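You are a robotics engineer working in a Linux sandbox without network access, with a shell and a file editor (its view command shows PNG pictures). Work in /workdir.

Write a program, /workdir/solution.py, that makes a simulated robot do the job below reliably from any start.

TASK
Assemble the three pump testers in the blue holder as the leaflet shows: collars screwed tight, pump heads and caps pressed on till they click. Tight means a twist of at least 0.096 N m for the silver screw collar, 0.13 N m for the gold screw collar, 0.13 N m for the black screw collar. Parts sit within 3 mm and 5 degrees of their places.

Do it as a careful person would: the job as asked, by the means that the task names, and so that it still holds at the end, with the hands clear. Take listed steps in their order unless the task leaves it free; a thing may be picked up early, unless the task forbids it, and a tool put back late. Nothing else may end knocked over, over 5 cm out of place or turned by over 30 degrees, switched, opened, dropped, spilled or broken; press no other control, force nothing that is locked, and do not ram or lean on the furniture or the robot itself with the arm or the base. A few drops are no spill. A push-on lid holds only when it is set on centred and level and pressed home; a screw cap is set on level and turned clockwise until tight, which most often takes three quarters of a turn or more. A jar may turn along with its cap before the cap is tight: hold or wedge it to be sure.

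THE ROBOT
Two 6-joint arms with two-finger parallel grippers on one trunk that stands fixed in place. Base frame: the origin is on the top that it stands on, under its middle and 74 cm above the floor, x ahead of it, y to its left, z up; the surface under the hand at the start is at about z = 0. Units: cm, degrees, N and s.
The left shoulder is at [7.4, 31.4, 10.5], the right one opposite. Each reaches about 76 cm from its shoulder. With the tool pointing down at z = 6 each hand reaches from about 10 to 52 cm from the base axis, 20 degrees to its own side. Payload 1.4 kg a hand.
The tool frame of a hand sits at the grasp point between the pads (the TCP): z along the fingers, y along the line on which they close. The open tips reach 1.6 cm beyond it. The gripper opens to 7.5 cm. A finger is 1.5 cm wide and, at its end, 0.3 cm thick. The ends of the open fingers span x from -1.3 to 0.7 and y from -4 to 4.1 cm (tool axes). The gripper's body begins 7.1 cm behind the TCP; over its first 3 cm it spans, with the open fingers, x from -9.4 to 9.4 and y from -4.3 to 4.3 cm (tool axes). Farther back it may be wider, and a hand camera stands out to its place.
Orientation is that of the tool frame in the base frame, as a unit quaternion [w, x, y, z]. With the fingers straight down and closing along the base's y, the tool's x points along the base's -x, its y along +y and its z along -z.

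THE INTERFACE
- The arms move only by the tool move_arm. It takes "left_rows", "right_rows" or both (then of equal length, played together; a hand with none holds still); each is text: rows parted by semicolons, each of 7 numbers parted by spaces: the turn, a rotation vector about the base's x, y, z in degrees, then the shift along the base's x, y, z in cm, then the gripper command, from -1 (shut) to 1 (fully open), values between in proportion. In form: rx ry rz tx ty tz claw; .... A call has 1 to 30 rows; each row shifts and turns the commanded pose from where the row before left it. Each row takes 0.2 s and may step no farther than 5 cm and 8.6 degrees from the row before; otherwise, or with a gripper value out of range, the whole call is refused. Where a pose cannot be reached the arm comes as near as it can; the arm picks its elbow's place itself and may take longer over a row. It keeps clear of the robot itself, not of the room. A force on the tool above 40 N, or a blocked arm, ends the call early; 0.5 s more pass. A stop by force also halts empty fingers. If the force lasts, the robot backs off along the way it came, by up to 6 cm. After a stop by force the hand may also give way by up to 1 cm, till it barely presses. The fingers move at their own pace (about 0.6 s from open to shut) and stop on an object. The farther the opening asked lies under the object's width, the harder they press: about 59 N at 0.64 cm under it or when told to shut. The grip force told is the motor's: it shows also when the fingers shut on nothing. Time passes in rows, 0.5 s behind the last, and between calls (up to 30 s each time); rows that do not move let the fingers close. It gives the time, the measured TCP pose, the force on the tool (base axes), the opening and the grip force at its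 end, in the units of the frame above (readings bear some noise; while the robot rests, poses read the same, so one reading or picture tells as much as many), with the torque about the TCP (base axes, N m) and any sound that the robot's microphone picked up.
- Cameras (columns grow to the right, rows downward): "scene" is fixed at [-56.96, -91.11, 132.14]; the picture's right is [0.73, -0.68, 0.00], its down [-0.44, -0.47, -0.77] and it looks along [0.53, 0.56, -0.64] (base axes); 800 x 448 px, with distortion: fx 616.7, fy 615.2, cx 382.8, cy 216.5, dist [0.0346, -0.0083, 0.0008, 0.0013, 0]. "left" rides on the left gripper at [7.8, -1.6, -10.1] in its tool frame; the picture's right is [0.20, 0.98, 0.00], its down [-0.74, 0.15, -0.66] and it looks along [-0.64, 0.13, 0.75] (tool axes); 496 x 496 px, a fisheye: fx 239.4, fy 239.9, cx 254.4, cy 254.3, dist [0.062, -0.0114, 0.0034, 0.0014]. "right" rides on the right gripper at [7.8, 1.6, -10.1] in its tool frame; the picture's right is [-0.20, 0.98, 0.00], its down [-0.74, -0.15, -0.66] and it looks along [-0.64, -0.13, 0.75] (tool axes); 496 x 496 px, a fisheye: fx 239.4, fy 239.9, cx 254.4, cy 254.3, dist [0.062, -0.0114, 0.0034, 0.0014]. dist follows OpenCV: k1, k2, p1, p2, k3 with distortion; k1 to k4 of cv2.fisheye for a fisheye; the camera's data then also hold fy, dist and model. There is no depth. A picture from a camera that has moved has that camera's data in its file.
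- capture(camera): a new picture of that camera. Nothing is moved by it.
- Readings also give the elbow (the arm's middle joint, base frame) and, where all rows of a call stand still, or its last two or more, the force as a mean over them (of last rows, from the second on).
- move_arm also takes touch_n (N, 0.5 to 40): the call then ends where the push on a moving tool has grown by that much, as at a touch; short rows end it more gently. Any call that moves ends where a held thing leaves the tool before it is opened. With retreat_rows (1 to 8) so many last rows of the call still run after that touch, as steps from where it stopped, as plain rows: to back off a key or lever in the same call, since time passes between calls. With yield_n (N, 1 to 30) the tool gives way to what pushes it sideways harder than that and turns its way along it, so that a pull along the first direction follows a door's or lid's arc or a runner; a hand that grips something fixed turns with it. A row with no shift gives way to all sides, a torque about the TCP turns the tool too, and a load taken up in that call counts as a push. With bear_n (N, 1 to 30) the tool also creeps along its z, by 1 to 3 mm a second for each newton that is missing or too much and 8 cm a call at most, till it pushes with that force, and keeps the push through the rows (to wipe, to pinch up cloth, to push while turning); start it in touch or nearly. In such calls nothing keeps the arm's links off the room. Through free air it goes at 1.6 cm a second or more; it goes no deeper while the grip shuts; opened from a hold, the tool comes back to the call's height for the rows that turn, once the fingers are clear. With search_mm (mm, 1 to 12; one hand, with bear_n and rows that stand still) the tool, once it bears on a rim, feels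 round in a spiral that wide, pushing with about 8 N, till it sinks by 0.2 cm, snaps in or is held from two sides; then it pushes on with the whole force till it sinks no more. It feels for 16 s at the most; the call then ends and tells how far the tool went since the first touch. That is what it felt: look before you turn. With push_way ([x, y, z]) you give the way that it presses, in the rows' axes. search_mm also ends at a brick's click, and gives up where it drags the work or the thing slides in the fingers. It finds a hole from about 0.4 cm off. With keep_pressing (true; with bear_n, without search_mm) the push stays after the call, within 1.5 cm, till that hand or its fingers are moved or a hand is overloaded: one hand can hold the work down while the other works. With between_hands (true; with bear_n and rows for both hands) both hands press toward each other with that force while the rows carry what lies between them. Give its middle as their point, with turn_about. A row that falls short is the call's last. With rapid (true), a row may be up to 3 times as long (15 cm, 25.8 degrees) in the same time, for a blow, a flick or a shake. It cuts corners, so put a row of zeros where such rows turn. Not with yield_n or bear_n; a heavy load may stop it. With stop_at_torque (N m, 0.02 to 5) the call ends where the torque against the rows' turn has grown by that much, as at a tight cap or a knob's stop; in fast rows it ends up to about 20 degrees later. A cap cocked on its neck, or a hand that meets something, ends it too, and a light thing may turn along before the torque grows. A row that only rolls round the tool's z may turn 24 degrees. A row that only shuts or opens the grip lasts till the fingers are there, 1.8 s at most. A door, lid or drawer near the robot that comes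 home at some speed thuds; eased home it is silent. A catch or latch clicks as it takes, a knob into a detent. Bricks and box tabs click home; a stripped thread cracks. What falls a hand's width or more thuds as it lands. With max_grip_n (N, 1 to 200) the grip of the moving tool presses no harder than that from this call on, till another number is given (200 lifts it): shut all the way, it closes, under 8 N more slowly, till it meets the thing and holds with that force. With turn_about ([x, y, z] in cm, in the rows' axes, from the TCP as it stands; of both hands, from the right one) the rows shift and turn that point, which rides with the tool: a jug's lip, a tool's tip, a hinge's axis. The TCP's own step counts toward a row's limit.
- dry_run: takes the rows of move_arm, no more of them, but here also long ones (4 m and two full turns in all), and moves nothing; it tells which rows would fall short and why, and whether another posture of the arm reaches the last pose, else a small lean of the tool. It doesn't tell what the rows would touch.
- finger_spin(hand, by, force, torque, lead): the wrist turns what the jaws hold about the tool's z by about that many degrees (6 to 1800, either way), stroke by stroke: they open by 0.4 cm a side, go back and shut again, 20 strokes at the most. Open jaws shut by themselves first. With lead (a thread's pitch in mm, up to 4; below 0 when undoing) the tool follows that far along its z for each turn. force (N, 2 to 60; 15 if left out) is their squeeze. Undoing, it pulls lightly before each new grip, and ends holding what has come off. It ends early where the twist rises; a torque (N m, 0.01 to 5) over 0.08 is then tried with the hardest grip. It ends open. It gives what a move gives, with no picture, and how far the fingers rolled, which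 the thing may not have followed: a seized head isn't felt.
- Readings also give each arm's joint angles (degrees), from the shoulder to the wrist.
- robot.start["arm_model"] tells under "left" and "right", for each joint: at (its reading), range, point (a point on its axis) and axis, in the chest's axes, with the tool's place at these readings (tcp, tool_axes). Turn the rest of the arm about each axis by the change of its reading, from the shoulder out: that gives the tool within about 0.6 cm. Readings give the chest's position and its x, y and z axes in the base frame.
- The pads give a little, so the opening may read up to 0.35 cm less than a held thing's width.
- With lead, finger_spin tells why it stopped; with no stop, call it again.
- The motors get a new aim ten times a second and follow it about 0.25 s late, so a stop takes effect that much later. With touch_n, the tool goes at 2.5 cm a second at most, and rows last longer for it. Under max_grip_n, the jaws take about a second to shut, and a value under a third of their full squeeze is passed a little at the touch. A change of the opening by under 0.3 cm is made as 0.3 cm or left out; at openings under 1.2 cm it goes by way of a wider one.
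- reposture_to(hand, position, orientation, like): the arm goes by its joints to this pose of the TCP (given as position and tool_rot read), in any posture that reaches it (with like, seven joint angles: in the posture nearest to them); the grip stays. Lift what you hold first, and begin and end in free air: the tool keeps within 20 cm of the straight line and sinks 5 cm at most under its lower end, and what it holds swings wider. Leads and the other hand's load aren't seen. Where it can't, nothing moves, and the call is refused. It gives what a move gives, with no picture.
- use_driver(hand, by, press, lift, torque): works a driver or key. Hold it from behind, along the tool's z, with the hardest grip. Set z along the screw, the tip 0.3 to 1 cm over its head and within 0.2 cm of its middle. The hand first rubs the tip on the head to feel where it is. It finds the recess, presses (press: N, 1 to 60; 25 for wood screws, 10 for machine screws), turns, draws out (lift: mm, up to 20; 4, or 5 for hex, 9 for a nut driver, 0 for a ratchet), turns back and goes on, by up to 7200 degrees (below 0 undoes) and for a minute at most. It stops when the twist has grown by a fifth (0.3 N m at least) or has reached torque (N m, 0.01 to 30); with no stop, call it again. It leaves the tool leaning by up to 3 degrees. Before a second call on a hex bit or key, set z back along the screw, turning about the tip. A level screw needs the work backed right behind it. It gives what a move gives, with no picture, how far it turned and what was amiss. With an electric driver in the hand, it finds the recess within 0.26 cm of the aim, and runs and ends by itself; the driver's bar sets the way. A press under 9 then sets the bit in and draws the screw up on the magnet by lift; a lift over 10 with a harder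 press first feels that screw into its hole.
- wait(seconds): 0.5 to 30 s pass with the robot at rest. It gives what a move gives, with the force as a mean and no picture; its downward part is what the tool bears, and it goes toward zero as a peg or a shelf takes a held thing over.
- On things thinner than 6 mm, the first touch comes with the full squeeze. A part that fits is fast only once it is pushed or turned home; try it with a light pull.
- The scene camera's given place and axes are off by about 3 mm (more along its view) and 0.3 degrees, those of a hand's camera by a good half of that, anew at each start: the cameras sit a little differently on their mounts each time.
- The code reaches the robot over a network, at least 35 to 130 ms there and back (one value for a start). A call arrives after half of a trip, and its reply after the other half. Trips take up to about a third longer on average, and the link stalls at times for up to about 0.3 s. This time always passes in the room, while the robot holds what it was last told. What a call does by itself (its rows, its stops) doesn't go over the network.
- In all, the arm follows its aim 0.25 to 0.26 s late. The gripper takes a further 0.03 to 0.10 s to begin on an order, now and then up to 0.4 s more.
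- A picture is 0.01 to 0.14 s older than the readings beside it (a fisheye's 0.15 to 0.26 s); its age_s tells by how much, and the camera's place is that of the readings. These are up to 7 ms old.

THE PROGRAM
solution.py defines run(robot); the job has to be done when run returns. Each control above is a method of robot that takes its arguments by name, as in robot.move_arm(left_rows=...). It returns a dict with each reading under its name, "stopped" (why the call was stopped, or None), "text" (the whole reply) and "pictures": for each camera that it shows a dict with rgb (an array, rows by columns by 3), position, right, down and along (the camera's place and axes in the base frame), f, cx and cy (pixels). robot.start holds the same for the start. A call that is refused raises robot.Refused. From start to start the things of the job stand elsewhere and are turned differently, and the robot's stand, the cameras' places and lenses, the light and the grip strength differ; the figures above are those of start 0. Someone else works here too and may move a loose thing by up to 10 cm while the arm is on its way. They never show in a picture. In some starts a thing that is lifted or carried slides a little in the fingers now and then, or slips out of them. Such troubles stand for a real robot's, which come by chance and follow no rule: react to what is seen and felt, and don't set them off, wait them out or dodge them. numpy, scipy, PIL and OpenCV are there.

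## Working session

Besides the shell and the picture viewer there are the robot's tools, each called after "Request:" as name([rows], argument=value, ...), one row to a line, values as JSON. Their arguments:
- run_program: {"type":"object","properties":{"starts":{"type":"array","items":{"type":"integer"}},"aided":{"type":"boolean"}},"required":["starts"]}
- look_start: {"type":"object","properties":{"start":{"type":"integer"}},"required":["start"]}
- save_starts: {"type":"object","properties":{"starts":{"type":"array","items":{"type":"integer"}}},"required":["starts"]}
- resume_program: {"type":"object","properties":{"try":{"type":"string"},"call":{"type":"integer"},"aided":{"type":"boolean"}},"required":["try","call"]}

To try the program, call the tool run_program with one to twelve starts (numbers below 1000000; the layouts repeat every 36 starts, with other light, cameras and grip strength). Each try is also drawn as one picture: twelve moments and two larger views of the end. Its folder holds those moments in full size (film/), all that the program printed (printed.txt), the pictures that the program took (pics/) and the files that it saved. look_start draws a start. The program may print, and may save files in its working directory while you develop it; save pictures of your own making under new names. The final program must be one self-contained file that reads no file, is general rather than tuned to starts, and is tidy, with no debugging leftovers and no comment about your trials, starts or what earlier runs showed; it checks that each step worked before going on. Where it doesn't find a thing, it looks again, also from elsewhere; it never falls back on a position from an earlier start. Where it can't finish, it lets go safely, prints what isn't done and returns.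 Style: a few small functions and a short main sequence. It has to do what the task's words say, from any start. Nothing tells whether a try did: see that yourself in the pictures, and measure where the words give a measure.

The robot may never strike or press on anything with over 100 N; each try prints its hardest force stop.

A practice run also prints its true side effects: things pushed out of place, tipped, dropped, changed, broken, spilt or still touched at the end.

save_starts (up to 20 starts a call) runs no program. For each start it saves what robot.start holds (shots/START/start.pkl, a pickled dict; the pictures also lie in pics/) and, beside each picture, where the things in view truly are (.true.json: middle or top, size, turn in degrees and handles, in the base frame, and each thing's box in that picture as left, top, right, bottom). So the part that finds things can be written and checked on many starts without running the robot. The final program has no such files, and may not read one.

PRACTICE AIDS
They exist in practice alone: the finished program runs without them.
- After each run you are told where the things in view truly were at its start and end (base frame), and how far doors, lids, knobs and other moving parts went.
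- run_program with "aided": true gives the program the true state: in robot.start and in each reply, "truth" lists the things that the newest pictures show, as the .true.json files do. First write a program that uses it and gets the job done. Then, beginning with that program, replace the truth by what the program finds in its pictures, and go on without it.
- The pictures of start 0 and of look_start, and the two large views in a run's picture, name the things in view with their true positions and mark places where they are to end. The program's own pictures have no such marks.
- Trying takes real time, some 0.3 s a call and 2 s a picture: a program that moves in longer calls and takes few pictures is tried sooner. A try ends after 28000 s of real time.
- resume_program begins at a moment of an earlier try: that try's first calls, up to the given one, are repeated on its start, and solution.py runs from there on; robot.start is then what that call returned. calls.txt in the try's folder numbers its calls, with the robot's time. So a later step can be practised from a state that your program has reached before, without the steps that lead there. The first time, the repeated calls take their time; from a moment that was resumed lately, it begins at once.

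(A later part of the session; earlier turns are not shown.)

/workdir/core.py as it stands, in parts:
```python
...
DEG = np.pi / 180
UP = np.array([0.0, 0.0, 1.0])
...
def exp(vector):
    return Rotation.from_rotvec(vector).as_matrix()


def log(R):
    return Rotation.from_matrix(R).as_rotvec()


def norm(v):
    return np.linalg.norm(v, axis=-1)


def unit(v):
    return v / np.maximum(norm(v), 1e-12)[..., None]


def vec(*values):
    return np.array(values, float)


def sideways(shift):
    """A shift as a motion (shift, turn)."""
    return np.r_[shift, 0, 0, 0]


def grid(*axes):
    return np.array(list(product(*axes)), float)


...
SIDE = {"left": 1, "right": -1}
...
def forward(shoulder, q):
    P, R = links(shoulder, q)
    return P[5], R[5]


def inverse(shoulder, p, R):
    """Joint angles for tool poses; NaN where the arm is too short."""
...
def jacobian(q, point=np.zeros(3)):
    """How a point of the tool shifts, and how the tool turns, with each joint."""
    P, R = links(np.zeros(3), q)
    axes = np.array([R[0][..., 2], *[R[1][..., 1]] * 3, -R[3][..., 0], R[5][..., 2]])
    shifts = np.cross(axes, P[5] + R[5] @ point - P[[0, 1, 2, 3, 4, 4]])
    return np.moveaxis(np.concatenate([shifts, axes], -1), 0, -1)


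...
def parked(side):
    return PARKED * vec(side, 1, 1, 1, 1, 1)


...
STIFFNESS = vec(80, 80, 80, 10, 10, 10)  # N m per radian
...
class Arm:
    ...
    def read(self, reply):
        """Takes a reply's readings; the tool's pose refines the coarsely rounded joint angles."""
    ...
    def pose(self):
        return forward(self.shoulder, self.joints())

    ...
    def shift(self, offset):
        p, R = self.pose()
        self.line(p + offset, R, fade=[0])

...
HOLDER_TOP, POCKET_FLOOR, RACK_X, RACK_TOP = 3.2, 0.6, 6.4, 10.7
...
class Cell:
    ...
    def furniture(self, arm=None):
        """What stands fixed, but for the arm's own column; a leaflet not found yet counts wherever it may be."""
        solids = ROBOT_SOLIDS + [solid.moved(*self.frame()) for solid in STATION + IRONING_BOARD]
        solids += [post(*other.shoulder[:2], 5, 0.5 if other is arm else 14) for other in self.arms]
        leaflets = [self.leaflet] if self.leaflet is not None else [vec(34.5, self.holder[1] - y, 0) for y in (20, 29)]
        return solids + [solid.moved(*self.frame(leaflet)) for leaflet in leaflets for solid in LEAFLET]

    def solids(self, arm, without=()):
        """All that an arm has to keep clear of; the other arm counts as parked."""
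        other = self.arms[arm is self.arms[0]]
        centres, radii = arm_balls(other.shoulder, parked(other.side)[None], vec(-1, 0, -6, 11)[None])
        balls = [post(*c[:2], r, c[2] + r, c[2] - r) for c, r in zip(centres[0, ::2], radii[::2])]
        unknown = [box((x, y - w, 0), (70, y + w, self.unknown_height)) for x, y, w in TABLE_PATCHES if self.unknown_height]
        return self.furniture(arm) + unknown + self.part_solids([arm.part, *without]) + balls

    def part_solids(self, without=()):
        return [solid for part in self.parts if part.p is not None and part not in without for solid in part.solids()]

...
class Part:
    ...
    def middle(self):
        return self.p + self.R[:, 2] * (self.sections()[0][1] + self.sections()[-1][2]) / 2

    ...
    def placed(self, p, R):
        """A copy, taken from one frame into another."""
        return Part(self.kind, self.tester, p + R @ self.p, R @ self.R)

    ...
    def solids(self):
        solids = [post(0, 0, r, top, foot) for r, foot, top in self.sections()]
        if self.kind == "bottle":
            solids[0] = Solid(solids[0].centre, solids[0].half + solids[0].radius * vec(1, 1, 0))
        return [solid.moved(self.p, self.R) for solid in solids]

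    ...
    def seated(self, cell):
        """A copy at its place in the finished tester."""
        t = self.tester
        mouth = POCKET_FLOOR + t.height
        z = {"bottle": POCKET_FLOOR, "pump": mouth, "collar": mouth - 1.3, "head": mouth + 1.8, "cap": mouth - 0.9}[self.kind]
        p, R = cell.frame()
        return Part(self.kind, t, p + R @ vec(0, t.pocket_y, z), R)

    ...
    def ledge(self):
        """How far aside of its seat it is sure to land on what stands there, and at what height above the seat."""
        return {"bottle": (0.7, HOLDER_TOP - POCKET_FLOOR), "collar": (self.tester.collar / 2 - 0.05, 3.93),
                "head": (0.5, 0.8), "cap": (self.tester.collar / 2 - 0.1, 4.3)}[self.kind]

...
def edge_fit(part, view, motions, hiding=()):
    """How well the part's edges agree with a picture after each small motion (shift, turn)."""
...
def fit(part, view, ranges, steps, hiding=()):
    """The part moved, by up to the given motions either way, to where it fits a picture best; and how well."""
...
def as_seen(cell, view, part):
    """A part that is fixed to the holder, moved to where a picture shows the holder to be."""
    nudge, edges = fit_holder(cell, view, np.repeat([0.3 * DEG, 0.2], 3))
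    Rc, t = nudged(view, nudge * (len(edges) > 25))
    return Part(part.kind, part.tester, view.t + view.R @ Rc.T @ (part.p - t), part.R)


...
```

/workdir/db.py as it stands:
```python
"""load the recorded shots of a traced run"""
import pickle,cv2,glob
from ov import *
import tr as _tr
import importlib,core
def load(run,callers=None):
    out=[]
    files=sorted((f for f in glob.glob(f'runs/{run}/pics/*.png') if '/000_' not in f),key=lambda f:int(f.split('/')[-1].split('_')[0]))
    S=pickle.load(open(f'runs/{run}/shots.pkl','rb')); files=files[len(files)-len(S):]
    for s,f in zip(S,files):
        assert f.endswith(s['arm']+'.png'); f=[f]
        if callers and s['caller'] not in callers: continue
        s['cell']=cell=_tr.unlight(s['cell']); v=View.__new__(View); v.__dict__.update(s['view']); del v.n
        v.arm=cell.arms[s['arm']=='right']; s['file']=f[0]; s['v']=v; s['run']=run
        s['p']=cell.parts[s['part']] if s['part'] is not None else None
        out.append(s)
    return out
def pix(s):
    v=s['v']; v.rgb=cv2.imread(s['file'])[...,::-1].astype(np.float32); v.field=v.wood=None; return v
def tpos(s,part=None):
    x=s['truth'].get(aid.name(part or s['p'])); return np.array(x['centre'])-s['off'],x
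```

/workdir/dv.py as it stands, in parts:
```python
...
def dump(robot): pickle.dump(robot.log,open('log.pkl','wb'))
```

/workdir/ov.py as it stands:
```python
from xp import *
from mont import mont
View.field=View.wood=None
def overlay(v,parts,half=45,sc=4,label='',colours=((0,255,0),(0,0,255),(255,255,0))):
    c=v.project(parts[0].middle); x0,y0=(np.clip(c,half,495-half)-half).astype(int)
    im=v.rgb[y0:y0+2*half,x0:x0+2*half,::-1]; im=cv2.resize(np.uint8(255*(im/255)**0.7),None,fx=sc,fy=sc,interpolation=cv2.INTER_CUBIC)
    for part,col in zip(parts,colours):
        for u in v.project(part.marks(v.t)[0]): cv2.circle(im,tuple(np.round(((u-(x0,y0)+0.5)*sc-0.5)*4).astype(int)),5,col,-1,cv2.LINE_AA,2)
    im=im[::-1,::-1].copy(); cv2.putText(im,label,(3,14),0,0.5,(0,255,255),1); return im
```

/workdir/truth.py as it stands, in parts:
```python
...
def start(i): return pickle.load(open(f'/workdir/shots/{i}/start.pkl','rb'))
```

```bash
cd /workdir && cat > p1.py <<'EOF'
import db,sys,glob,pickle
from db import *
from core import *
import aid
np.set_printoptions(precision=2,suppress=True,linewidth=200)
rows=[]
for run in sys.argv[1:]:
    for s in db.load(run,['gauge']):
        cell,part,v=s['cell'],s['p'],db.pix(s); arm=v.arm
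        if part.kind=='pump': continue
        Th,x=db.tpos(s)
        if x['tilt']>5: continue
        goal=part.seated(cell); seen=as_seen(cell,v,goal); shift=seen.p-goal.p
        R=arm.pose()[1]; L=np.array([unit(np.cross(UP,R[:,1])),R[:,1],UP]); 
        if L[0]@(v.t-part.p)<0: sign=-1
        else: sign=1
        own={p.kind:p for p in cell.parts if p.tester is part.tester}
        tk={'bottle':None,'collar':'bottle','head':'collar','cap':'collar'}[part.kind]
        hid=cell.furniture()
        held,sh=fit(part,v,[sideways(0.3*L[0]),sideways(0.3*L[1])],(9,9),hid)
        if tk:
            t=own[tk].placed(shift,np.eye(3))
            hide=hid+part.solids()
            tf,st=fit(t,v,[sideways(0.6*L[0]),sideways(0.6*L[1])],(17,17),hide)
            pf,sp=fit(own['pump' if part.kind!='cap' else 'head'].placed(shift,np.eye(3)),v,[sideways(0.6*L[0]),sideways(0.6*L[1])],(17,17),hide+own['bottle'].solids()+(own['collar'].solids() if part.kind!='collar' else []))
            Tt=db.tpos(s,own['pump' if part.kind=='collar' else 'collar'])[0]; Tt[2]=goal.middle[2]
            dt=tf.p-t.p; dp=pf.p-own['pump' if part.kind!='cap' else 'head'].p-shift
        else:
            Tt=goal.middle; dt=dp=np.zeros(3); st=sp=0
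        err=L@((Th-Tt)-(part.middle-seen.middle))
        slope=(L[0]@(v.t-part.p))/(v.t-part.p)[2]
        rows.append((part.kind,str(part),run,err,L@(held.p-part.p),sh,L@dt,st,L@dp,sp,slope))
        print(f'{run[4:]:8} {str(part):18} err {err} held {(L@(held.p-part.p))[:2]} {sh:.2f} target {(L@dt)[:2]} {st:.2f} top {(L@dp)[:2]} {sp:.2f} slope {slope:.2f}',flush=True)
pickle.dump(rows,open(f'p1_{sys.argv[1]}.pkl','wb'))
EOF
(python p1.py 030_start62 030_start37 031_start67 031_start42 > o1.txt 2>&1 & python p1.py 031_start52 031_start72 031_start46 031_start62 > o2.txt 2>&1; wait); cat o1.txt o2.txt | grep -E "head|Error|line" | cut -c1-170
```

```text
start62  foundation head    err [ 0.1  -0.25  0.18] held [-0.07  0.1 ] 0.36 target [0.07 0.12] 0.48 top [0.18 0.13] 0.32 slope 1.06
start62  cleanser head      err [ 0.23 -0.25  0.22] held [-0.05  0.03] 0.40 target [0.02 0.14] 0.52 top [-0.02  0.16] 0.26 slope 1.06
start62  serum head         err [0.55 0.39 0.71] held [0.26 0.24] 0.14 target [ 0.31 -0.21] 0.53 top [-0.64 -0.68] 0.05 slope 0.17
start37  serum head         err [-0.02  0.12 -0.32] held [0.07 0.15] 0.00 target [-0.01  0.09] 0.41 top [0.01 0.17] 0.20 slope 1.13
start37  foundation head    err [ 0.18 -0.04  0.12] held [-0.16  0.01] 0.44 target [-0.09  0.01] 0.46 top [-0.22 -0.03] 0.20 slope 1.11
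start37  cleanser head      err [ 0.25 -0.02  0.1 ] held [-0.21 -0.04] 0.34 target [-0.07  0.02] 0.54 top [-0.26  0.01] 0.16 slope 1.12
start67  foundation head    err [-0.13 -0.29 -0.11] held [ 0.03 -0.14] 0.42 target [0.09 0.16] 0.46 top [0.04 0.16] 0.18 slope 1.05
start67  serum head         err [0.42 0.04 0.19] held [-0.22 -0.22] 0.09 target [-0.1  -0.05] 0.46 top [ 0.   -0.05] 0.19 slope 0.92
start67  cleanser head      err [-0.08 -0.21  0.42] held [-0.38 -0.3 ] 0.00 target [ 0.09 -0.01] 0.32 top [-0.68 -0.68] 0.00 slope -0.01
start42  foundation head    err [ 0.1  -0.17  0.1 ] held [-0.25 -0.09] 0.37 target [-0.03  0.08] 0.42 top [-0.23  0.05] 0.15 slope 1.26
start52  serum head         err [0.   0.01 0.04] held [-0.08  0.08] 0.00 target [0.06 0.1 ] 0.46 top [0.08 0.11] 0.17 slope 1.05
start52  foundation head    err [-0.18 -0.11 -0.07] held [-0.12 -0.05] 0.00 target [0.08 0.08] 0.48 top [-0.06  0.13] 0.19 slope 1.06
start52  cleanser head      err [ 0.22 -0.08  0.07] held [-0.07 -0.11] 0.28 target [-0.02  0.03] 0.55 top [-0.19  0.01] 0.14 slope 1.06
start72  serum head         err [0.38 0.01 0.33] held [-0.18  0.06] 0.26 target [-0.06 -0.03] 0.39 top [-0.24 -0.03] 0.24 slope 1.03
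start72  foundation head    err [ 0.43 -0.02  0.36] held [-0.22 -0.09] 0.34 target [-0.18 -0.06] 0.44 top [-0.08 -0.1 ] 0.17 slope 1.01
start72  cleanser head      err [ 0.38 -0.26  0.56] held [-0.12  0.09] 0.48 target [0.03 0.1 ] 0.46 top [-0.01  0.2 ] 0.25 slope 1.02
start46  serum head         err [0.24 0.22 0.12] held [-0.27  0.11] 0.19 target [-0.1  -0.06] 0.46 top [-0.19 -0.05] 0.20 slope 1.07
start46  cleanser head      err [ 0.17 -0.4   0.06] held [-0.13 -0.07] 0.36 target [-0.03  0.09] 0.54 top [-0.12  0.12] 0.19 slope 1.08
start62  foundation head    err [ 0.08 -0.27  0.18] held [-0.05 -0.08] 0.40 target [0.03 0.11] 0.48 top [-0.09  0.1 ] 0.23 slope 1.03
start62  cleanser head      err [ 0.22 -0.22  0.15] held [-0.09  0.05] 0.38 target [-0.01  0.12] 0.53 top [-0.14  0.19] 0.27 slope 1.04
start62  cleanser head      err [ 0.25 -0.24  0.06] held [-0.05  0.01] 0.41 target [-0.03  0.12] 0.54 top [-0.17  0.15] 0.15 slope 1.02
```

```bash
cd /workdir && cat > p2.py <<'EOF'
import pickle,glob,numpy as np
np.set_printoptions(precision=2,suppress=True,linewidth=200)
rows=sum((pickle.load(open(f,'rb')) for f in glob.glob('p1_*.pkl')),[])
for kind in('bottle','collar','head','cap'):
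    R=[r for r in rows if r[0]==kind]
    err=np.array([r[3] for r in R]); h=np.array([r[4]*(r[5]>0.25) for r in R]); t=np.array([r[6] for r in R]); p=np.array([r[8]*(r[9]>0.13) for r in R]); sl=np.array([r[10] for r in R])
    print(kind,len(R),'err mean',err.mean(0),'sd',err.std(0),'slope %.2f'%sl.mean(),'scores',np.array([(r[5],r[7],r[9]) for r in R]).mean(0))
    def reg(y,X,names):
        X=np.c_[np.array(X).T,np.ones(len(y))]; c=np.linalg.lstsq(X,y,rcond=None)[0]; r=y-X@c
        print('    ',names,c,'resid %.3f max %.2f'%(np.sqrt((r**2).sum()/(len(y)-len(c))),abs(r).max()))
    reg(err[:,1],[h[:,1]],'across~held'); 
    if kind!='bottle': reg(err[:,1],[t[:,1]],'across~target'); reg(err[:,1],[p[:,1]],'across~top'); reg(err[:,1],[h[:,1],t[:,1]],'across~held,target')
    reg(err[:,0],[err[:,2]],'along~z'); reg(err[:,0],[err[:,2]*sl],'along~z*slope');reg(err[:,0],[err[:,2]*sl,h[:,0]],'along~z*slope,held')
    if kind!='bottle': reg(err[:,0],[err[:,2]*sl,t[:,0]],'along~z*slope,target'); reg(err[:,0],[err[:,2]*sl,h[:,0],t[:,0]],'along~z*slope,held,target')
EOF
python p2.py; cat o1.txt o2.txt | grep -E "collar" | cut -c1-170
```

```text
bottle 24 err mean [ 0.21 -0.08  0.12] sd [0.26 0.08 0.25] slope 0.79 scores [0.5 0.  0. ]
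     across~held [ 0.13 -0.07] resid 0.084 max 0.19
     along~z [0.8  0.11] resid 0.171 max 0.46
     along~z*slope [1.05 0.14] resid 0.148 max 0.31
     along~z*slope,held [1.06 0.25 0.15] resid 0.149 max 0.35
collar 26 err mean [0.17 0.06 0.14] sd [0.19 0.2  0.2 ] slope 1.13 scores [0.52 0.41 0.42]
     across~held [0.61 0.07] resid 0.205 max 0.35
     across~target [-1.83 -0.02] resid 0.102 max 0.21
     across~top [-1.44 -0.04] resid 0.080 max 0.19
     across~held,target [ 0.51 -1.82 -0.  ] resid 0.101 max 0.22
     along~z [0.76 0.07] resid 0.125 max 0.28
     along~z*slope [0.66 0.07] resid 0.119 max 0.30
     along~z*slope,held [0.72 0.43 0.1 ] resid 0.112 max 0.30
     along~z*slope,target [ 0.81 -0.87 -0.05] resid 0.102 max 0.20
     along~z*slope,held,target [ 0.87  0.4  -0.84 -0.02] resid 0.095 max 0.19
head 21 err mean [ 0.18 -0.1   0.16] sd [0.19 0.19 0.22] slope 0.97 scores [0.27 0.47 0.19]
     across~held [ 0.27 -0.09] resid 0.195 max 0.49
     across~target [-1.68 -0.02] resid 0.119 max 0.30
     across~top [-1.15 -0.02] resid 0.163 max 0.41
     across~held,target [ 0.28 -1.68 -0.02] resid 0.120 max 0.29
     along~z [0.57 0.09] resid 0.146 max 0.40
     along~z*slope [0.7 0.1] resid 0.145 max 0.37
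     along~z*slope,held [ 0.68 -0.06  0.09] resid 0.149 max 0.37
     along~z*slope,target [ 0.7  -0.04  0.1 ] resid 0.149 max 0.38
     along~z*slope,held,target [ 0.69 -0.05 -0.02  0.09] resid 0.153 max 0.38
cap 12 err mean [ 0.3  -0.04  0.02] sd [0.16 0.15 0.05] slope 6.48 scores [0.39 0.41 0.35]
     across~held [0.5  0.02] resid 0.159 max 0.26
     across~target [-0.9  -0.03] resid 0.146 max 0.24
     across~top [-0.83 -0.03] resid 0.107 max 0.19
     across~held,target [ 0.46 -0.87  0.02] resid 0.145 max 0.20
     along~z [0.11 0.3 ] resid 0.172 max 0.28
     along~z*slope [-0.   0.3] resid 0.172 max 0.28
     along~z*slope,held [ 0.02 -0.35  0.29] resid 0.149 max 0.21
     along~z*slope,target [ 0.07 -0.66  0.37] resid 0.108 max 0.22
     along~z*slope,held,target [ 0.07 -0.1  -0.59  0.36] resid 0.111 max 0.23
start62  foundation collar  err [0.39 0.12 0.28] held [-0.05  0.01] 0.49 target [-0.22 -0.1 ] 0.34 top [-0.15 -0.13] 0.40 slope 1.01
start62  cleanser collar    err [ 0.44 -0.25  0.34] held [-0.14  0.02] 0.56 target [-0.1   0.11] 0.44 top [-0.07  0.1 ] 0.46 slope 1.01
start62  serum collar       err [0.52 0.26 0.39] held [-0.03 -0.09] 0.43 target [ 0.05 -0.08] 0.30 top [ 0.03 -0.29] 0.47 slope 1.36
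start37  cleanser collar    err [0.27 0.04 0.33] held [-0.15  0.03] 0.48 target [-0.08 -0.04] 0.46 top [-0.11 -0.06] 0.49 slope 1.05
start37  serum collar       err [-0.18 -0.15 -0.21] held [ 0.01 -0.02] 0.42 target [-0.2   0.09] 0.38 top [-0.08  0.12] 0.39 slope 1.70
start37  foundation collar  err [0.19 0.29 0.16] held [-0.18 -0.03] 0.56 target [-0.15 -0.19] 0.34 top [-0.22 -0.21] 0.43 slope 1.07
start67  cleanser collar    err [ 0.16  0.07 -0.01] held [0.12 0.01] 0.60 target [-0.13 -0.06] 0.52 top [-0.23 -0.05] 0.34 slope 1.01
start67  serum collar       err [-0.18  0.26 -0.07] held [-0.06  0.  ] 0.53 target [-0.12 -0.14] 0.38 top [ 0.06 -0.17] 0.48 slope 1.03
start67  foundation collar  err [0.43 0.11 0.3 ] held [-0.02 -0.2 ] 0.37 target [-0.03 -0.1 ] 0.38 top [-0.15 -0.18] 0.32 slope 2.06
start42  serum collar       err [ 0.03 -0.26 -0.14] held [-0.14 -0.06] 0.58 target [-0.25  0.1 ] 0.36 top [-0.22  0.14] 0.39 slope 1.00
start42  foundation collar  err [ 0.14 -0.06  0.24] held [-0.24 -0.01] 0.53 target [-0.15 -0.  ] 0.44 top [-0.16 -0.03] 0.49 slope 1.04
start42  cleanser collar    err [-0.2   0.18 -0.28] held [-0.13 -0.  ] 0.59 target [-0.15 -0.03] 0.49 top [-0.22 -0.09] 0.41 slope 1.02
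start52  serum collar       err [0.21 0.07 0.24] held [-0.09 -0.01] 0.50 target [-0.08 -0.04] 0.32 top [-0.02 -0.08] 0.39 slope 0.98
start52  cleanser collar    err [ 0.01  0.27 -0.06] held [-0.02  0.1 ] 0.61 target [-0.09 -0.06] 0.49 top [-0.22 -0.15] 0.43 slope 1.00
start52  cleanser collar    err [0.16 0.09 0.05] held [-0.03  0.03] 0.59 target [-0.14 -0.  ] 0.44 top [-0.18 -0.05] 0.41 slope 0.99
start52  foundation collar  err [-0.06  0.31  0.02] held [-0.04 -0.03] 0.55 target [-0.05 -0.2 ] 0.42 top [-0.15 -0.27] 0.43 slope 1.17
start72  serum collar       err [ 0.2   0.29 -0.  ] held [-0.02  0.  ] 0.43 target [-0.15 -0.14] 0.27 top [-0.06 -0.19] 0.36 slope 0.96
start72  cleanser collar    err [ 0.18 -0.03  0.21] held [-0.09 -0.05] 0.55 target [-0.16 -0.08] 0.53 top [-0.07 -0.09] 0.40 slope 0.97
start72  foundation collar  err [ 0.01 -0.25  0.07] held [-0.05  0.  ] 0.56 target [0.05 0.03] 0.36 top [-0.09  0.14] 0.41 slope 1.38
start46  serum collar       err [0.22 0.01 0.37] held [-0.37 -0.03] 0.53 target [ 0.07 -0.05] 0.29 top [ 0.05 -0.09] 0.44 slope 1.04
start46  cleanser collar    err [0.27 0.24 0.41] held [-0.29 -0.04] 0.55 target [-0.07 -0.03] 0.50 top [-0.14 -0.06] 0.35 slope 1.01
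start46  cleanser collar    err [0.2  0.34 0.45] held [-0.19  0.  ] 0.51 target [-0.09 -0.14] 0.57 top [-0.05 -0.18] 0.54 slope 1.02
start46  foundation collar  err [ 0.15  0.06 -0.07] held [0.01 0.  ] 0.64 target [-0.2  -0.09] 0.45 top [-0.21 -0.08] 0.43 slope 1.18
start62  foundation collar  err [0.46 0.09 0.14] held [-0.08 -0.04] 0.49 target [-0.24 -0.13] 0.37 top [-0.19 -0.16] 0.41 slope 0.99
start62  cleanser collar    err [ 0.34 -0.31  0.29] held [ 0.06 -0.06] 0.53 target [-0.1   0.19] 0.47 top [-0.06  0.18] 0.37 slope 0.96
start62  serum collar       err [ 0.07 -0.26  0.07] held [ 0.01 -0.07] 0.42 target [-0.09  0.09] 0.34 top [0.11 0.1 ] 0.45 slope 1.32
```

```bash
cd /workdir && cat > p3.py <<'EOF'
import db,sys,glob,pickle
from db import *
from core import *
import aid
np.set_printoptions(precision=2,suppress=True,linewidth=200)
rows=[]
st=np.linspace(-4,4,33)*DEG
for run in sys.argv[1:]:
    for s in db.load(run,['gauge']):
        cell,part,v=s['cell'],s['p'],db.pix(s); arm=v.arm
        if part.kind=='pump': continue
        Th,x=db.tpos(s)
        if x['tilt']>5: continue
        goal=part.seated(cell); seen=as_seen(cell,v,goal); shift=seen.p-goal.p
        R=arm.pose()[1]; L=np.array([unit(np.cross(UP,R[:,1])),R[:,1],UP]); 
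        own={p.kind:p for p in cell.parts if p.tester is part.tester}
        if part.kind=='bottle': continue
        Tt=db.tpos(s,own['pump' if part.kind=='collar' else 'collar'])[0]; Tt[2]=goal.middle[2]
        err=L@((Th-Tt)-(part.middle-seen.middle))
        pivot=vec(*seen.p[:2],HOLDER_TOP+shift[2])
        turns=np.cross(UP,grid(st,st)@L[:2])
        sc={}
        for k,p in own.items():
            if p.done:
                q=p.placed(shift,np.eye(3))
                sc[k]=edge_fit(q,v,np.c_[np.cross(turns,q.middle-pivot),turns],cell.furniture()+cell.part_solids([p])).reshape(33,33)
        slope=(L[0]@(v.t-part.p))/(v.t-part.p)[2]
        rows.append(dict(kind=part.kind,name=str(part),run=run,err=err,sc=sc,h=goal.p[2]+goal.ledge()[1]-HOLDER_TOP,slope=slope,arm=arm.name))
pickle.dump(rows,open(f'p3_{sys.argv[1]}.pkl','wb'))
EOF
(python p3.py 030_start62 030_start37 031_start67 031_start42 > o1.txt 2>&1 & python p3.py 031_start52 031_start72 031_start46 031_start62 > o2.txt 2>&1; wait); cat o1.txt o2.txt
cat > p4.py <<'EOF'
import pickle,glob,numpy as np
np.set_printoptions(precision=2,suppress=True,linewidth=200)
rows=sum((pickle.load(open(f,'rb')) for f in glob.glob('p3_*.pkl')),[])
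st=np.linspace(-4,4,33)*np.pi/180
def reg(y,X,names):
    X=np.c_[np.array(X).T,np.ones(len(y))]; c=np.linalg.lstsq(X,y,rcond=None)[0]; r=y-X@c
    return f'{names} {c} resid %.3f max %.2f'%(np.sqrt((r**2).sum()/(len(y)-len(c))),abs(r).max())
for kind in('collar','head','cap'):
    R=[r for r in rows if r['kind']==kind]; err=np.array([r['err'] for r in R]); sl=np.clip([r['slope'] for r in R],0,1.2)
    for use in (['bottle','pump','collar','head'],['pump','collar','head'],['pump','head'],['collar']):
        if not any(k in R[0]['sc'] for k in use): continue
        d=[]
        for r in R:
            S=sum(v for k,v in r['sc'].items() if k in use)-0.02*(st[:,None]**2+st**2)/np.radians(2)**2; i,j=np.unravel_index(S.argmax(),S.shape); d.append((st[i]*r['h'],st[j]*r['h']))
        d=np.array(d)
        print(kind,len(R),use,'\n    ',reg(err[:,1],[d[:,1]],'across'),'|',reg(err[:,0],[err[:,2]*sl,d[:,0]],'along'))
EOF
python p4.py
```

```text
collar 26 ['bottle', 'pump', 'collar', 'head'] 
     across [-1.18 -0.04] resid 0.084 max 0.18 | along [ 0.83 -0.47 -0.01] resid 0.113 max 0.24
collar 26 ['pump', 'collar', 'head'] 
     across [-1.16 -0.04] resid 0.077 max 0.18 | along [ 0.78 -0.45  0.01] resid 0.115 max 0.25
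collar 26 ['pump', 'head'] 
     across [-1.16 -0.04] resid 0.077 max 0.18 | along [ 0.78 -0.45  0.01] resid 0.115 max 0.25
head 21 ['bottle', 'pump', 'collar', 'head'] 
     across [-1.24 -0.02] resid 0.136 max 0.36 | along [ 0.69 -0.08  0.1 ] resid 0.148 max 0.40
head 21 ['pump', 'collar', 'head'] 
     across [-1.14 -0.03] resid 0.137 max 0.35 | along [0.72 0.1  0.1 ] resid 0.148 max 0.33
head 21 ['pump', 'head'] 
     across [-1.05 -0.02] resid 0.161 max 0.42 | along [ 0.69 -0.12  0.09] resid 0.148 max 0.37
head 21 ['collar'] 
     across [-1.24 -0.03] resid 0.128 max 0.32 | along [0.71 0.06 0.1 ] resid 0.149 max 0.34
cap 12 ['bottle', 'pump', 'collar', 'head'] 
     across [-1.3  -0.03] resid 0.094 max 0.16 | along [ 0.6  -0.65  0.29] resid 0.127 max 0.26
cap 12 ['pump', 'collar', 'head'] 
     across [-1.03 -0.03] resid 0.112 max 0.17 | along [ 0.76 -0.56  0.29] resid 0.129 max 0.23
cap 12 ['pump', 'head'] 
     across [-0.77 -0.  ] resid 0.110 max 0.19 | along [ 0.46 -0.5   0.25] resid 0.141 max 0.34
cap 12 ['collar'] 
     across [-1.29 -0.03] resid 0.113 max 0.17 | along [ 0.6  -0.53  0.33] resid 0.133 max 0.27
```

```bash
cd /workdir && for d in runs/031_start52 runs/031_start72; do echo == $d; grep -B12 -A28 "cap does not click" $d/trace.txt | grep -v "look\|fit \|orient" | cut -c1-175; done
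```

```text
== runs/031_start52
[1033 1744]   PECK cleanser cap gate 1.40 -> -0.93 True at [-0.17  0.04] TRUE [0.07 0.05 0.5 ] tilt 2
[1037 1749]    lower insert -> 0.14 at [-0.27  0.02  0.14] F [-1.  -1.5 -0.5] TRUE [-0.01 -0.01  0.2 ] tilt 2
[1037 1749]   INSERTED cleanser cap right e -0.07 at [-0.44  0.02  0.07] hops 0 TRUE [-0.01 -0.01  0.2 ] tilt 2
[1038 1751]    push press f 6 at [31.41 -1.22 14.11] miss [0.1  0.06 0.18] rot [ 0.23 -0.3  -0.14] F [0.6 2.  6.9] w 3.36 
[1039 1752]    push press f 9 at [31.37 -1.26 14.  ] miss [0.14 0.1  0.13] rot [ 0.53 -0.42 -0.22] F [-0.5  0.1  9.2] w 3.36 
[1040 1754]    push press f 12 at [31.24 -1.34 13.81] miss [0.27 0.19 0.2 ] rot [ 0.9  -0.74 -0.34] F [ 0.   0.3 12.3] w 3.36 
[1041 1755]    push press f 15 at [31.19 -1.32 13.38] miss [0.32 0.17 0.45] rot [ 1.28 -1.1  -0.46] F [ 0.3  1.2 15.6] w 3.36 
[1042 1756]   !! stopped in row 3 (right hand): the arm was blocked; the commanded pose is now the measured one | stopped: stopped in row 3 (right hand): the arm was blocked; 
[1042 1756]    push press f 18 at [31.62 -0.93 14.45] miss [-0.12 -0.23 -1.09] rot [-1.33  0.88  0.16] F [-0.1 -0.8  1.8] w 3.36 
[1042 1756] Trying again: the cleanser cap does not click.
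[1043 1757]    push back_off f 0 at [31.38 -1.06 14.27] miss [0.24 0.13 0.19] rot [ 0.6  -0.28 -0.1 ] F [2.9 1.4 5.5] w 3.36 
[1044 1759]    grip back_off (4.56,) w 4.54 f 0.0
[1045 1761]    line shift [31.43 -1.06 18.8 ] f 0 miss [0.75 0.7  1.45] rot [ 2.39 -1.62 -0.29] F [0.7 2.3 0.8] w 4.54 
[1045 1761] PICK cleanser cap left at [32.15 -0.72 12.79] grasp 0 pitch 55 spin 165 score 1.00  T-B [-0.32 -0.18  0.11] tilt 0/1
[1046 1767]    travel right [ 19.1  -47.89  21.36] miss [0.48 0.51 1.39] q [-56.93 -40.88 121.65  52.72  88.42  -1.71]
[1047 1773]    travel left [32.42 -0.06 19.42] miss [-0.01 -0.27 -0.06] q [-33.28  17.4   76.19  73.29 140.19  77.2 ]
[1050 1776]    settle approach [31.96 -0.55 19.42] miss [-0.1   0.06 -0.1 ] rot [ 0.09  0.74 -0.23] lines 1 bias [0.78 0.13 0.28 0.31 0.66 1.01]
[1052 1782]    settle approach [31.96 -0.55 14.42] miss [-0.02 -0.02  0.1 ] rot [-0.22  0.17 -0.15] lines 2 bias [0.8  0.18 0.09 0.34 0.79 1.08]
[1053 1784]    grip pick (0, 15) w 3.39 f 15.0
[1054 1786]    push press f 6 at [31.92 -0.51 14.17] miss [ 0.03 -0.06  0.16] rot [-0.38  0.04  0.11] F [ 0.7 -0.3  4.6] w 3.39 
[1055 1787]    push press f 9 at [31.98 -0.41 14.11] miss [-0.03 -0.15  0.07] rot [-0.55  0.07 -0.1 ] F [ 2.1 -1.  11.1] w 3.36 
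[1056 1788]    push press f 12 at [32.   -0.36 14.04] miss [-0.05 -0.2   0.08] rot [-0.68  0.08 -0.17] F [-0.8  0.5 11.1] w 3.36 
[1057 1789]    push press f 15 at [31.97 -0.36 14.01] miss [-0.02 -0.21  0.05] rot [-0.79  0.07 -0.14] F [ 1.4  0.  16. ] w 3.36 
[1058 1790]    push press f 18 at [31.83 -0.38 13.93] miss [ 0.12 -0.18  0.09] rot [-1.01 -0.11 -0.04] F [-0.3  0.1 17.6] w 3.36 
[1059 1791]    push press f 21 at [31.82 -0.2  13.73] miss [ 0.13 -0.37  0.21] rot [-1.29 -0.39 -0.31] F [ 1.  -0.4 20.3] w 3.36 
[1060 1792]   !! heard: snap | stopped: None
[1060 1792]    push press f 24 at [31.74 -0.07 12.66] miss [ 0.22 -0.51  1.1 ] rot [-2.54 -0.86 -0.36] F [ 2.2 -1.2 20.3] w 3.36 snap
[1061 1794]    push release f 0 at [31.85 -0.4  13.22] miss [-0.11  0.34 -0.58] rot [1.52 0.61 0.39] F [ 0.  -0.6  0.1] w 3.36 
[1062 1796]    grip release (4.56,) w 4.58 f 0.1
[1063 1798]    line shift [31.77 -0.35 17.17] f 0 miss [ 0.09 -0.05  0.18] rot [-0.1   0.1  -0.21] F [-2.6  1.5 -2.2] w 4.58 
[1065 1799]   as_seen shows shift [0. 0. 0.] edges 0 
[1065 1799] DONE cleanser cap hops 0 time 38 T-B [0.01 0.1  0.  ] tilt 0/0
[1065 1799] PICK serum cap left at [19.   19.36  1.45] grasp 0 pitch -60 spin 172 score 0.54  T-B [-0.07 -0.05 -0.05] tilt 90/90
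== runs/031_start72
[1052 1762]    lower peck -> 0.66 at [-0.14  0.06  0.66] F [0.2 3.2 1.7] TRUE [ 0.18 -0.23  0.6 ] tilt 1
[1052 1762]   PECK foundation cap gate 1.40 -> -0.74 True at [ 0.12 -0.39] TRUE [ 0.18 -0.23  0.6 ] tilt 1
[1056 1766]    lower insert -> 0.15 at [-0.15  0.22  0.15] F [-0.4 -1.9 -2. ] TRUE [ 0.12 -0.16  0.2 ] tilt 1
[1056 1766]   INSERTED foundation cap right e -0.03 at [-0.03 -0.23  0.12] hops 18 TRUE [ 0.12 -0.16  0.2 ] tilt 1
[1057 1768]    push press f 6 at [30.94 17.08 12.93] miss [ 0.1  -0.01  0.19] rot [ 0.14 -0.2  -0.21] F [0.2 5.  7.4] w 3.04 
[1058 1770]    push press f 9 at [30.83 17.15 12.8 ] miss [ 0.22 -0.08  0.13] rot [ 0.07 -0.16 -0.34] F [1.4 3.8 9.7] w 3.04 
[1059 1771]    push press f 12 at [30.87 17.   12.58] miss [0.18 0.07 0.23] rot [ 0.36 -0.29 -0.36] F [-0.3  2.6 10. ] w 3.04 
[1060 1773]   !! stopped in row 3 (right hand): the arm was blocked; the commanded pose is now the measured one | stopped: stopped in row 3 (right hand): the arm was blocked; 
[1060 1773]    push press f 15 at [31.22 17.37 13.38] miss [-0.18 -0.31 -0.83] rot [-1.72  0.95  0.37] F [-0.6 -0.3  0.1] w 3.04 
[1060 1773] Trying again: the foundation cap does not click.
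[1061 1773]    push back_off f 0 at [31.07 17.14 13.14] miss [0.16 0.23 0.25] rot [ 0.82 -0.52 -0.33] F [0.5 3.2 0.6] w 3.04 
[1062 1775]    grip back_off (4.24,) w 4.25 f 0.0
[1063 1776]    line shift [31.05 17.15 17.59] f 0 miss [0.35 0.57 0.87] rot [ 2.34 -1.01 -1.  ] F [0.3 1.4 0.7] w 4.25 
[1063 1776] PICK foundation cap left at [31.54 17.57 11.58] grasp 0 pitch 55 spin 0 score 1.00  T-B [-0.17  0.39 -0.08] tilt 0/1
[1064 1783]    travel right [ 18.14 -47.84  21.82] miss [0.4  0.71 0.29] q [-57.51 -40.77 119.14  55.51  88.81  -0.7 ]
[1065 1786]    travel left [30.82 17.35 18.19] miss [ 0.2   0.16 -0.33] q [-50.1  -22.39 118.7   50.79  41.11 -46.5 ]
[1068 1790]    settle approach [30.57 17.6  18.19] miss [ 0.02  0.09 -0.06] rot [-0.43  0.2   0.07] lines 1 bias [ 0.31 -0.06  0.67 -1.12  0.63 -0.12]
[1069 1793]    settle approach [30.57 17.6  13.19] miss [-0.05 -0.03  0.03] rot [-0.01  0.08  0.15] lines 1 bias [ 0.24  0.01  0.54 -0.88  0.58 -0.34]
[1070 1796]    grip pick (0, 15) w 3.12 f 11.2
[1071 1797]    push press f 6 at [30.53 17.6  13.  ] miss [0.11 0.07 0.16] rot [ 0.24 -0.42  0.21] F [0.1 0.8 4.2] w 3.12 
[1072 1798]    push press f 9 at [30.49 17.57 12.94] miss [0.16 0.1  0.07] rot [ 0.38 -0.61  0.21] F [-0.4 -1.7  9. ] w 3.12 
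[1073 1799]    push press f 12 at [30.33 17.52 12.8 ] miss [0.32 0.16 0.15] rot [ 0.36 -0.84  0.42] F [ 2.7 -2.4 12.3] w 3.12 
[1074 1800]    push press f 15 at [30.34 17.53 12.6 ] miss [0.31 0.14 0.21] rot [ 0.21 -1.07  0.38] F [ 0.8  0.  15.7] w 3.12 
[1075 1801]   !! heard: snap | stopped: None
[1075 1801]    push press f 18 at [30.21 17.57 12.07] miss [0.44 0.11 0.56] rot [ 0.13 -1.68  0.59] F [ 0.9  0.5 15.5] w 3.12 snap
[1076 1804]    push release f 0 at [30.5  17.72 12.67] miss [-0.3  -0.15 -0.61] rot [ 0.59  1.46 -0.95] F [-0.6  1.8 -0.3] w 3.1 
[1077 1805]    grip release (4.3,) w 4.31 f 0.1
[1078 1807]    line shift [30.41 17.6  16.56] f 0 miss [-0.07  0.12  0.12] rot [ 0.05  0.2  -0.01] F [ 0.2  1.7 -2.4] w 4.31 
[1080 1808]   as_seen shows shift [0.08 0.03 0.01] edges 62 
[1080 1808] DONE foundation cap hops 0 time 32 T-B [0. 0. 0.] tilt 0/0
[1080 1808] PICK cleanser cap left at [24.28 43.87  1.74] grasp 0 pitch 65 spin 7 score 0.86  T-B [-0.01 -0.11  0.06] tilt 90/90
[1081 1816]    travel left [25.15 42.67  6.56] miss [ 0.54  0.19 -0.19] q [  8.21   2.4  122.8   65.6   68.59  63.6 ]
```

```bash
cd /workdir && cat n5.py; cat > p5.py <<'EOF'
import pickle,sys
from core import *
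np.set_printoptions(precision=2,suppress=True,linewidth=200)
class A(Arm):
    def __init__(s,name): s.name=name; s.side=SIDE[name]; s.nominal=vec(6,30*s.side,10.5); s.clicked=False
for run in sys.argv[1:]:
    L=pickle.load(open(f'runs/{run}/log.pkl','rb'))
    st=pickle.load(open(f'shots/{run.split("start")[1]}/start.pkl','rb')) if 0 else None
    for name in SIDE:
        a=A(name); pose=None; X=[];Y=[];S=[]; worst=[]
        for c in L:
            if c['name']=='capture': continue
            rows=c['args'].get(name+'_rows')
            a.read(c['r'])
            if pose is None:
                if rows is None: pose=forward(a.nominal,a.motors); continue
                pose=forward(a.nominal,a.motors); rows=None   # unknown offset at first
            if rows:
                p,R=pose; rr=np.array([r.split() for r in rows.split(';')],float)
                for r in rr: p=p+r[3:6]; R=exp(r[:3]*DEG)@R
                pose=p,R
                still=not rr[-2:,:6].any()
            else: still=c['name']=='wait'
            pm,Rm=forward(a.nominal,a.motors)
            if c['r']['stopped'] and name in c['r']['stopped'] or name+' hand out of reach' in c['r']['text']:
                print(run,name,c['n'],c['r']['stopped'],'prev dev',worst[-1],'largest before',np.max(worst,0)); break
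            worst.append((round(norm(pose[0]-pm),2),round(norm(log(pose[1]@Rm.T))/DEG,1)))
            aim=inverse(a.nominal,*pose)
            J=jacobian(a.motors); tau=J[:3].T@a.force/100+J[3:].T@a.moment
            if np.isfinite(aim).all() and abs(a.motors-parked(a.side)).max()>0.15: X.append(-tau/STIFFNESS/DEG); Y.append((aim-a.motors)/DEG); S.append(still)
        X,Y,S=np.array(X),np.array(Y),np.array(S)
        if S.sum()>10: print(run,name,len(X),'slope',np.array([np.polyfit(X[:,j],Y[:,j],1)[0] for j in range(6)]),'mean',(Y-X)[S].mean(0),'sd still',(Y-X)[S].std(0),'sd all',(Y-X).std(0),'raw',Y.std(0),'max dev',np.max(worst,0))
EOF
python p5.py 031_start52 031_start72 031_start67 030_start62
```

```text
import pickle,numpy as np,re,glob,sys
from core import *
np.set_printoptions(precision=1,suppress=True,linewidth=200)
def mot(r,name):
    q=np.delete(r[name+'_joint angles'],2)*DEG
    return q*vec(-1,1,1,1,-1,-1)+vec(0,0,0,0,np.pi,0) if name=='left' else q
for f,n0,n1 in (('030_start62',1036,1047),('030_start37',1024,1029)):
  L=pickle.load(open(f'runs/{f}/log.pkl','rb'))
  # integrate commanded pose from the start
  import fake
  p=R=None; sh=vec(6,30,10.5)
  for e in L:
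    r=e['r']
    if p is None: p,R=forward(sh,mot(r,'left')); first=True
    if e['name']=='move_arm' and 'left_rows' in e['args']:
        rows=np.array([[float(x) for x in row.split()] for row in e['args']['left_rows'].split(';')])
        m=re.search(r'row (\d+): the arm',r['text'])
        for k,row in enumerate(rows):
            if first: break
            p=p+row[3:6]; R=exp(row[:3]*DEG)@R
            if m and k+1==int(m.group(1)): break
        if first: p,R=forward(sh,mot(r,'left'))
        first=False
        if n0<=e['n']<=n1:
            q=inverse(sh,p,R); hand=hand_balls(1,2.8); c,rad=arm_balls(np.zeros(3),q[None],hand); c=c[0]
            P,Rl=links(np.zeros(3),q); local=c,c@Rl[0],(c-P[1])@Rl[1]
            ds=[(s.distance(x)-rad)[8:] for s,x in zip(KEEP_OUT,local)]
            print(e['n'],bool(m),'cmd',p,q/DEG,'meas',mot(r,'left')/DEG,[(round(float(d.min()),1),int(d.argmin())+8) for d in ds],'hand %.1f'%allowed_room(1,q[None],hand)[0],'lowest %.1f'%(c[:,2]+10.5-rad)[8:].min())
031_start52 left 387 slope [0.2  0.95 0.84 0.02 0.85 0.45] mean [ 0.49  0.36  0.85 -0.37 -0.22  0.37] sd still [0.4  0.78 0.63 2.25 0.86 0.68] sd all [0.39 0.79 0.65 2.76 0.81 0.66] raw [0.37 1.16 1.02 0.83 1.76 0.64] max dev [ 9.49 19.6 ]
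031_start52 right 1042 stopped in row 3 (right hand): the arm was blocked; the commanded pose is now the measured one prev dev (np.float64(11.52), np.float64(22.2)) largest before [11.52 22.2 ]
031_start52 right 577 slope [0.96 0.75 0.77 0.07 0.73 0.46] mean [ 0.05 -0.34  0.95  0.54  0.01 -0.09] sd still [0.29 0.67 0.78 3.42 0.72 0.5 ] sd all [0.3  0.74 0.86 5.08 0.76 0.69] raw [0.52 1.11 1.23 1.46 1.21 0.63] max dev [11.52 22.2 ]
031_start72 left 813 slope [0.19 0.82 0.8  0.07 0.66 0.54] mean [ 0.02 -0.01 -0.37  0.58 -0.21 -0.03] sd still [0.34 0.58 0.64 2.6  0.73 0.52] sd all [0.3  0.56 0.64 3.32 0.76 0.53] raw [0.27 0.75 0.97 1.1  1.02 0.56] max dev [ 9.52 22.5 ]
031_start72 right 1060 stopped in row 3 (right hand): the arm was blocked; the commanded pose is now the measured one prev dev (np.float64(9.83), np.float64(18.8)) largest before [ 9.83 18.8 ]
031_start72 right 166 slope [ 0.12  0.49  0.51  0.1  -0.08  0.08] mean [-0.15  0.07  0.07  1.    0.02 -0.36] sd still [0.31 0.76 0.54 3.86 1.11 0.57] sd all [0.31 0.58 0.63 3.79 0.94 0.49] raw [0.2  0.57 0.64 1.27 0.4  0.25] max dev [ 9.83 18.8 ]
031_start67 left 869 stopped in row 2 (left hand): the force on the tool passed its limit at 40 N (the readings are from after the stop); the commanded pose is now the measured one prev dev (np.float64(12.53), np.float64(30.4)) largest before [12.53 30.4 ]
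031_start67 left 577 slope [ 0.1   0.79  0.73 -0.05  0.91  0.55] mean [ 0.19  0.29 -0.63  0.76  0.15  0.38] sd still [0.3  0.64 0.64 3.07 0.67 0.52] sd all [0.28 0.61 0.6  3.48 0.8  0.51] raw [0.24 0.84 0.86 0.68 2.52 0.55] max dev [12.53 30.4 ]
031_start67 right 183 slope [ 0.19 -0.16  0.29 -0.01 -0.04  0.26] mean [ 0.04 -0.03  0.19  1.06 -0.02 -0.16] sd still [0.35 0.81 0.96 4.95 0.79 0.64] sd all [0.38 1.13 1.14 7.74 1.04 0.86] raw [0.24 0.78 0.88 0.89 0.5  0.48] max dev [2.01 4.1 ]
030_start62 left 771 None prev dev (np.float64(1.05), np.float64(2.3)) largest before [ 6.46 16.8 ]
030_start62 left 628 slope [ 0.16  0.81  0.6  -0.05  0.03  0.53] mean [ 0.05  0.58 -0.17 -0.53  0.63  0.37] sd still [0.46 0.86 0.91 2.96 0.88 0.61] sd all [0.46 1.   1.05 3.99 0.98 0.61] raw [0.44 1.09 1.11 1.24 0.65 0.63] max dev [ 6.46 16.8 ]
030_start62 right 104 slope [0.06 0.64 0.81 0.13 0.39 0.19] mean [-0.11  0.13 -0.01  0.93  0.11 -0.21] sd still [0.43 0.78 0.52 3.69 0.93 0.72] sd all [0.4  0.76 0.62 3.95 1.01 0.66] raw [0.31 0.88 0.95 1.54 0.87 0.49] max dev [10.85 20.6 ]
```

```bash
cd /workdir && cat > p6.py <<'EOF'
import pickle,sys
from core import *
np.set_printoptions(precision=1,suppress=True,linewidth=200)
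class A(Arm):
    def __init__(s,name): s.name=name; s.side=SIDE[name]; s.nominal=vec(6,30*s.side,10.5); s.clicked=False
for run in sys.argv[1:]:
    L=pickle.load(open(f'runs/{run}/log.pkl','rb'))
    for name in SIDE:
        a=A(name); pose=None; last=None
        for c in L:
            if c['name']=='capture': continue
            rows=c['args'].get(name+'_rows'); prev=getattr(a,'motors',None)
            a.read(c['r'])
            if pose is None: pose=forward(a.nominal,a.motors); continue
            if not rows: continue
            p,R=pose; rr=np.array([r.split() for r in rows.split(';')],float)
            for r in rr: p=p+r[3:6]; R=exp(r[:3]*DEG)@R
            pose=p,R; stop=c['r']['stopped'] or 'out of reach' in c['r']['text']
            m=prev if stop else a.motors
            pm,Rm=forward(a.nominal,m); aim=inverse(a.nominal,*pose)
            line=f"{run} {name} {c['n']} dev {norm(p-pm):.1f} {norm(log(R@Rm.T))/DEG:.1f} dq {(aim-m)/DEG} F {a.force[2]} rows {len(rr)} {c['r'].get('heard','')} {str(c['r']['stopped'])[:60]}"
            if stop: print(last); print(line); break
            if 'snap' in str(c['r'].get('heard')): print(line)
            last=line
EOF
python p6.py 031_start52 031_start72 031_start67 031_start46 031_start62 031_start42 030_start62 030_start37
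```

```text
031_start52 left 898 dev 5.7 11.9 dq [0.7 5.1 5.9 0.9 0.6 0.2] F 23.7 rows 1 snap None
031_start52 left 951 dev 5.6 10.8 dq [0.8 5.2 5.5 0.2 0.5 0.3] F 22.4 rows 1 snap None
031_start52 left 1060 dev 9.5 19.6 dq [  1.    6.    5.1   4.5 -12.4   0.7] F 20.3 rows 2 snap None
031_start52 left 1110 dev 8.1 18.8 dq [  0.8   5.3   3.1   1.9 -16.3   1.3] F 19.7 rows 2 snap None
031_start52 right 992 dev 6.9 14.2 dq [-0.   4.9  6.5  2.8 -0.2 -0. ] F 22.6 rows 1 snap None
031_start52 right 1041 dev 11.5 22.2 dq [ 0.4  2.7  6.1 13.4 -0.8  0.1] F 15.6 rows 3  None
031_start52 right 1042 dev 14.1 27.1 dq [ 0.4  3.7  7.9 15.5 -1.1  0.1] F 1.8 rows 3  stopped in row 3 (right hand): the arm was blocked; the comm
031_start72 left 780 dev 5.9 14.3 dq [0.1 4.4 5.3 4.5 1.  0.2] F 27.1 rows 2 snap None
031_start72 left 822 dev 4.7 11.4 dq [0.2 4.3 4.2 2.8 0.6 0.1] F 22.4 rows 1 snap None
031_start72 left 861 dev 4.8 11.0 dq [ 0.1  4.2  4.2  2.5 -0.1 -0.3] F 19.7 rows 1 snap None
031_start72 left 912 dev 9.5 22.5 dq [  0.1   3.4   6.3   9.  -12.5  -0.1] F 27.4 rows 2 snap None
031_start72 left 1075 dev 7.4 17.6 dq [ 0.1  2.9  4.   8.9  8.4 -0.5] F 15.5 rows 2 snap None
031_start72 left 1124 dev 8.4 19.3 dq [-0.5  2.8  4.5 10.5 -6.2 -0.8] F 15.0 rows 3 snap None
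031_start72 right 1059 dev 9.8 18.8 dq [-0.3  4.3  3.  11.3 -2.3 -0.4] F 10.0 rows 3  None
031_start72 right 1060 dev 12.5 23.7 dq [-0.3  5.5  4.3 13.6 -2.9 -0.4] F 0.1 rows 3  stopped in row 3 (right hand): the arm was blocked; the comm
031_start67 left 775 dev 2.5 6.6 dq [-0.2  2.5  1.8  2.3 -0.1  0.3] F 13.6 rows 1 snap None
031_start67 left 813 dev 2.1 5.5 dq [-0.1  2.4  1.7  1.4 -0.6  0.3] F 13.8 rows 1 snap None
031_start67 left 868 dev 12.5 30.4 dq [ 0.4  7.8  5.8 -1.6 27.9  0.3] F 38.0 rows 2  None
031_start67 left 869 dev 13.5 32.9 dq [ 0.4  8.4  6.4 -1.9 30.2  0.3] F 1.7 rows 2  stopped in row 2 (left hand): the force on the tool passed i
031_start46 left 978 dev 4.7 10.5 dq [1.1 5.1 4.2 1.1 0.9 0.5] F 21.7 rows 1 snap None
031_start46 left 1029 dev 7.0 14.4 dq [0.9 7.  4.9 2.5 0.9 0.1] F 23.5 rows 2 snap None
031_start46 left 1149 dev 13.3 28.5 dq [-0.1  7.5  6.4 -8.6 28.1  0. ] F 37.2 rows 2  None
031_start46 left 1150 dev 14.4 30.9 dq [-0.1  8.2  7.2 -9.6 30.4  0. ] F 4.4 rows 2  stopped in row 2 (left hand): the force on the tool passed i
031_start62 left 720 dev 4.2 9.9 dq [0.8 3.2 3.6 3.5 0.2 1.3] F 17.1 rows 1 snap None
031_start62 left 931 dev 11.4 27.6 dq [ 0.9  7.2  9.1 11.2  0.9  1.8] F 38.2 rows 2  None
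031_start62 left 932 dev 12.3 30.1 dq [ 0.9  7.9  9.8 12.3  0.9  1.8] F 4.3 rows 2  stopped in row 2 (left hand): the force on the tool passed i
031_start42 left 743 dev 4.5 10.2 dq [0.2 2.5 4.5 3.1 0.5 0.7] F 17.8 rows 1 snap None
030_start62 left 720 dev 3.7 10.3 dq [0.1 4.8 2.  3.5 0.1 0.1] F 14.1 rows 1 snap None
030_start62 left 762 dev 6.5 16.8 dq [ 0.6  7.   3.8  6.1 -0.1  0.5] F 25.4 rows 2 snap None
030_start62 left 768 dev 1.0 2.3 dq [-0.8  0.   0.3 -2.1  1.9 -1.6] F 0.3 rows 13  None
030_start62 left 771 dev 1.2 2.3 dq [-1.4  0.2  0.2 -2.2  2.1 -2.1] F 0.5 rows 9  None
030_start62 right 975 dev 10.8 20.6 dq [ 0.1  4.5  5.1 10.3 -5.3  0.1] F 16.1 rows 3 snap None
030_start37 left 757 dev 5.0 12.0 dq [ 0.7  5.1  4.6  2.3 -2.1  1.1] F 27.8 rows 1 snap None
030_start37 left 799 dev 4.0 10.3 dq [0.7 4.2 2.8 3.1 0.  1. ] F 19.2 rows 1 snap None
030_start37 left 851 dev 3.7 9.7 dq [0.7 4.1 2.2 3.2 0.4 1.2] F 18.1 rows 1 snap None
030_start37 left 954 dev 6.3 14.1 dq [ 3.2  2.3  2.7 10.8 -1.2  2.9] F 10.4 rows 3 snap None
030_start37 left 1026 dev 4.6 10.5 dq [3.1 2.8 1.4 7.8 0.4 2.8] F 7.1 rows 3  None
030_start37 left 1027 dev 6.5 14.5 dq [ 3.1  3.3  2.9  9.6 -0.5  2.9] F 10.3 rows 3  None
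030_start37 right 902 dev 12.8 26.5 dq [-0.2  5.8  4.8 15.5  5.2 -0.4] F 17.4 rows 3  None
030_start37 right 903 dev 15.1 31.1 dq [-0.2  6.9  6.2 17.6  6.1 -0.4] F 4.7 rows 3 snap stopped in row 3 (right hand): the arm was blocked; the comm
```

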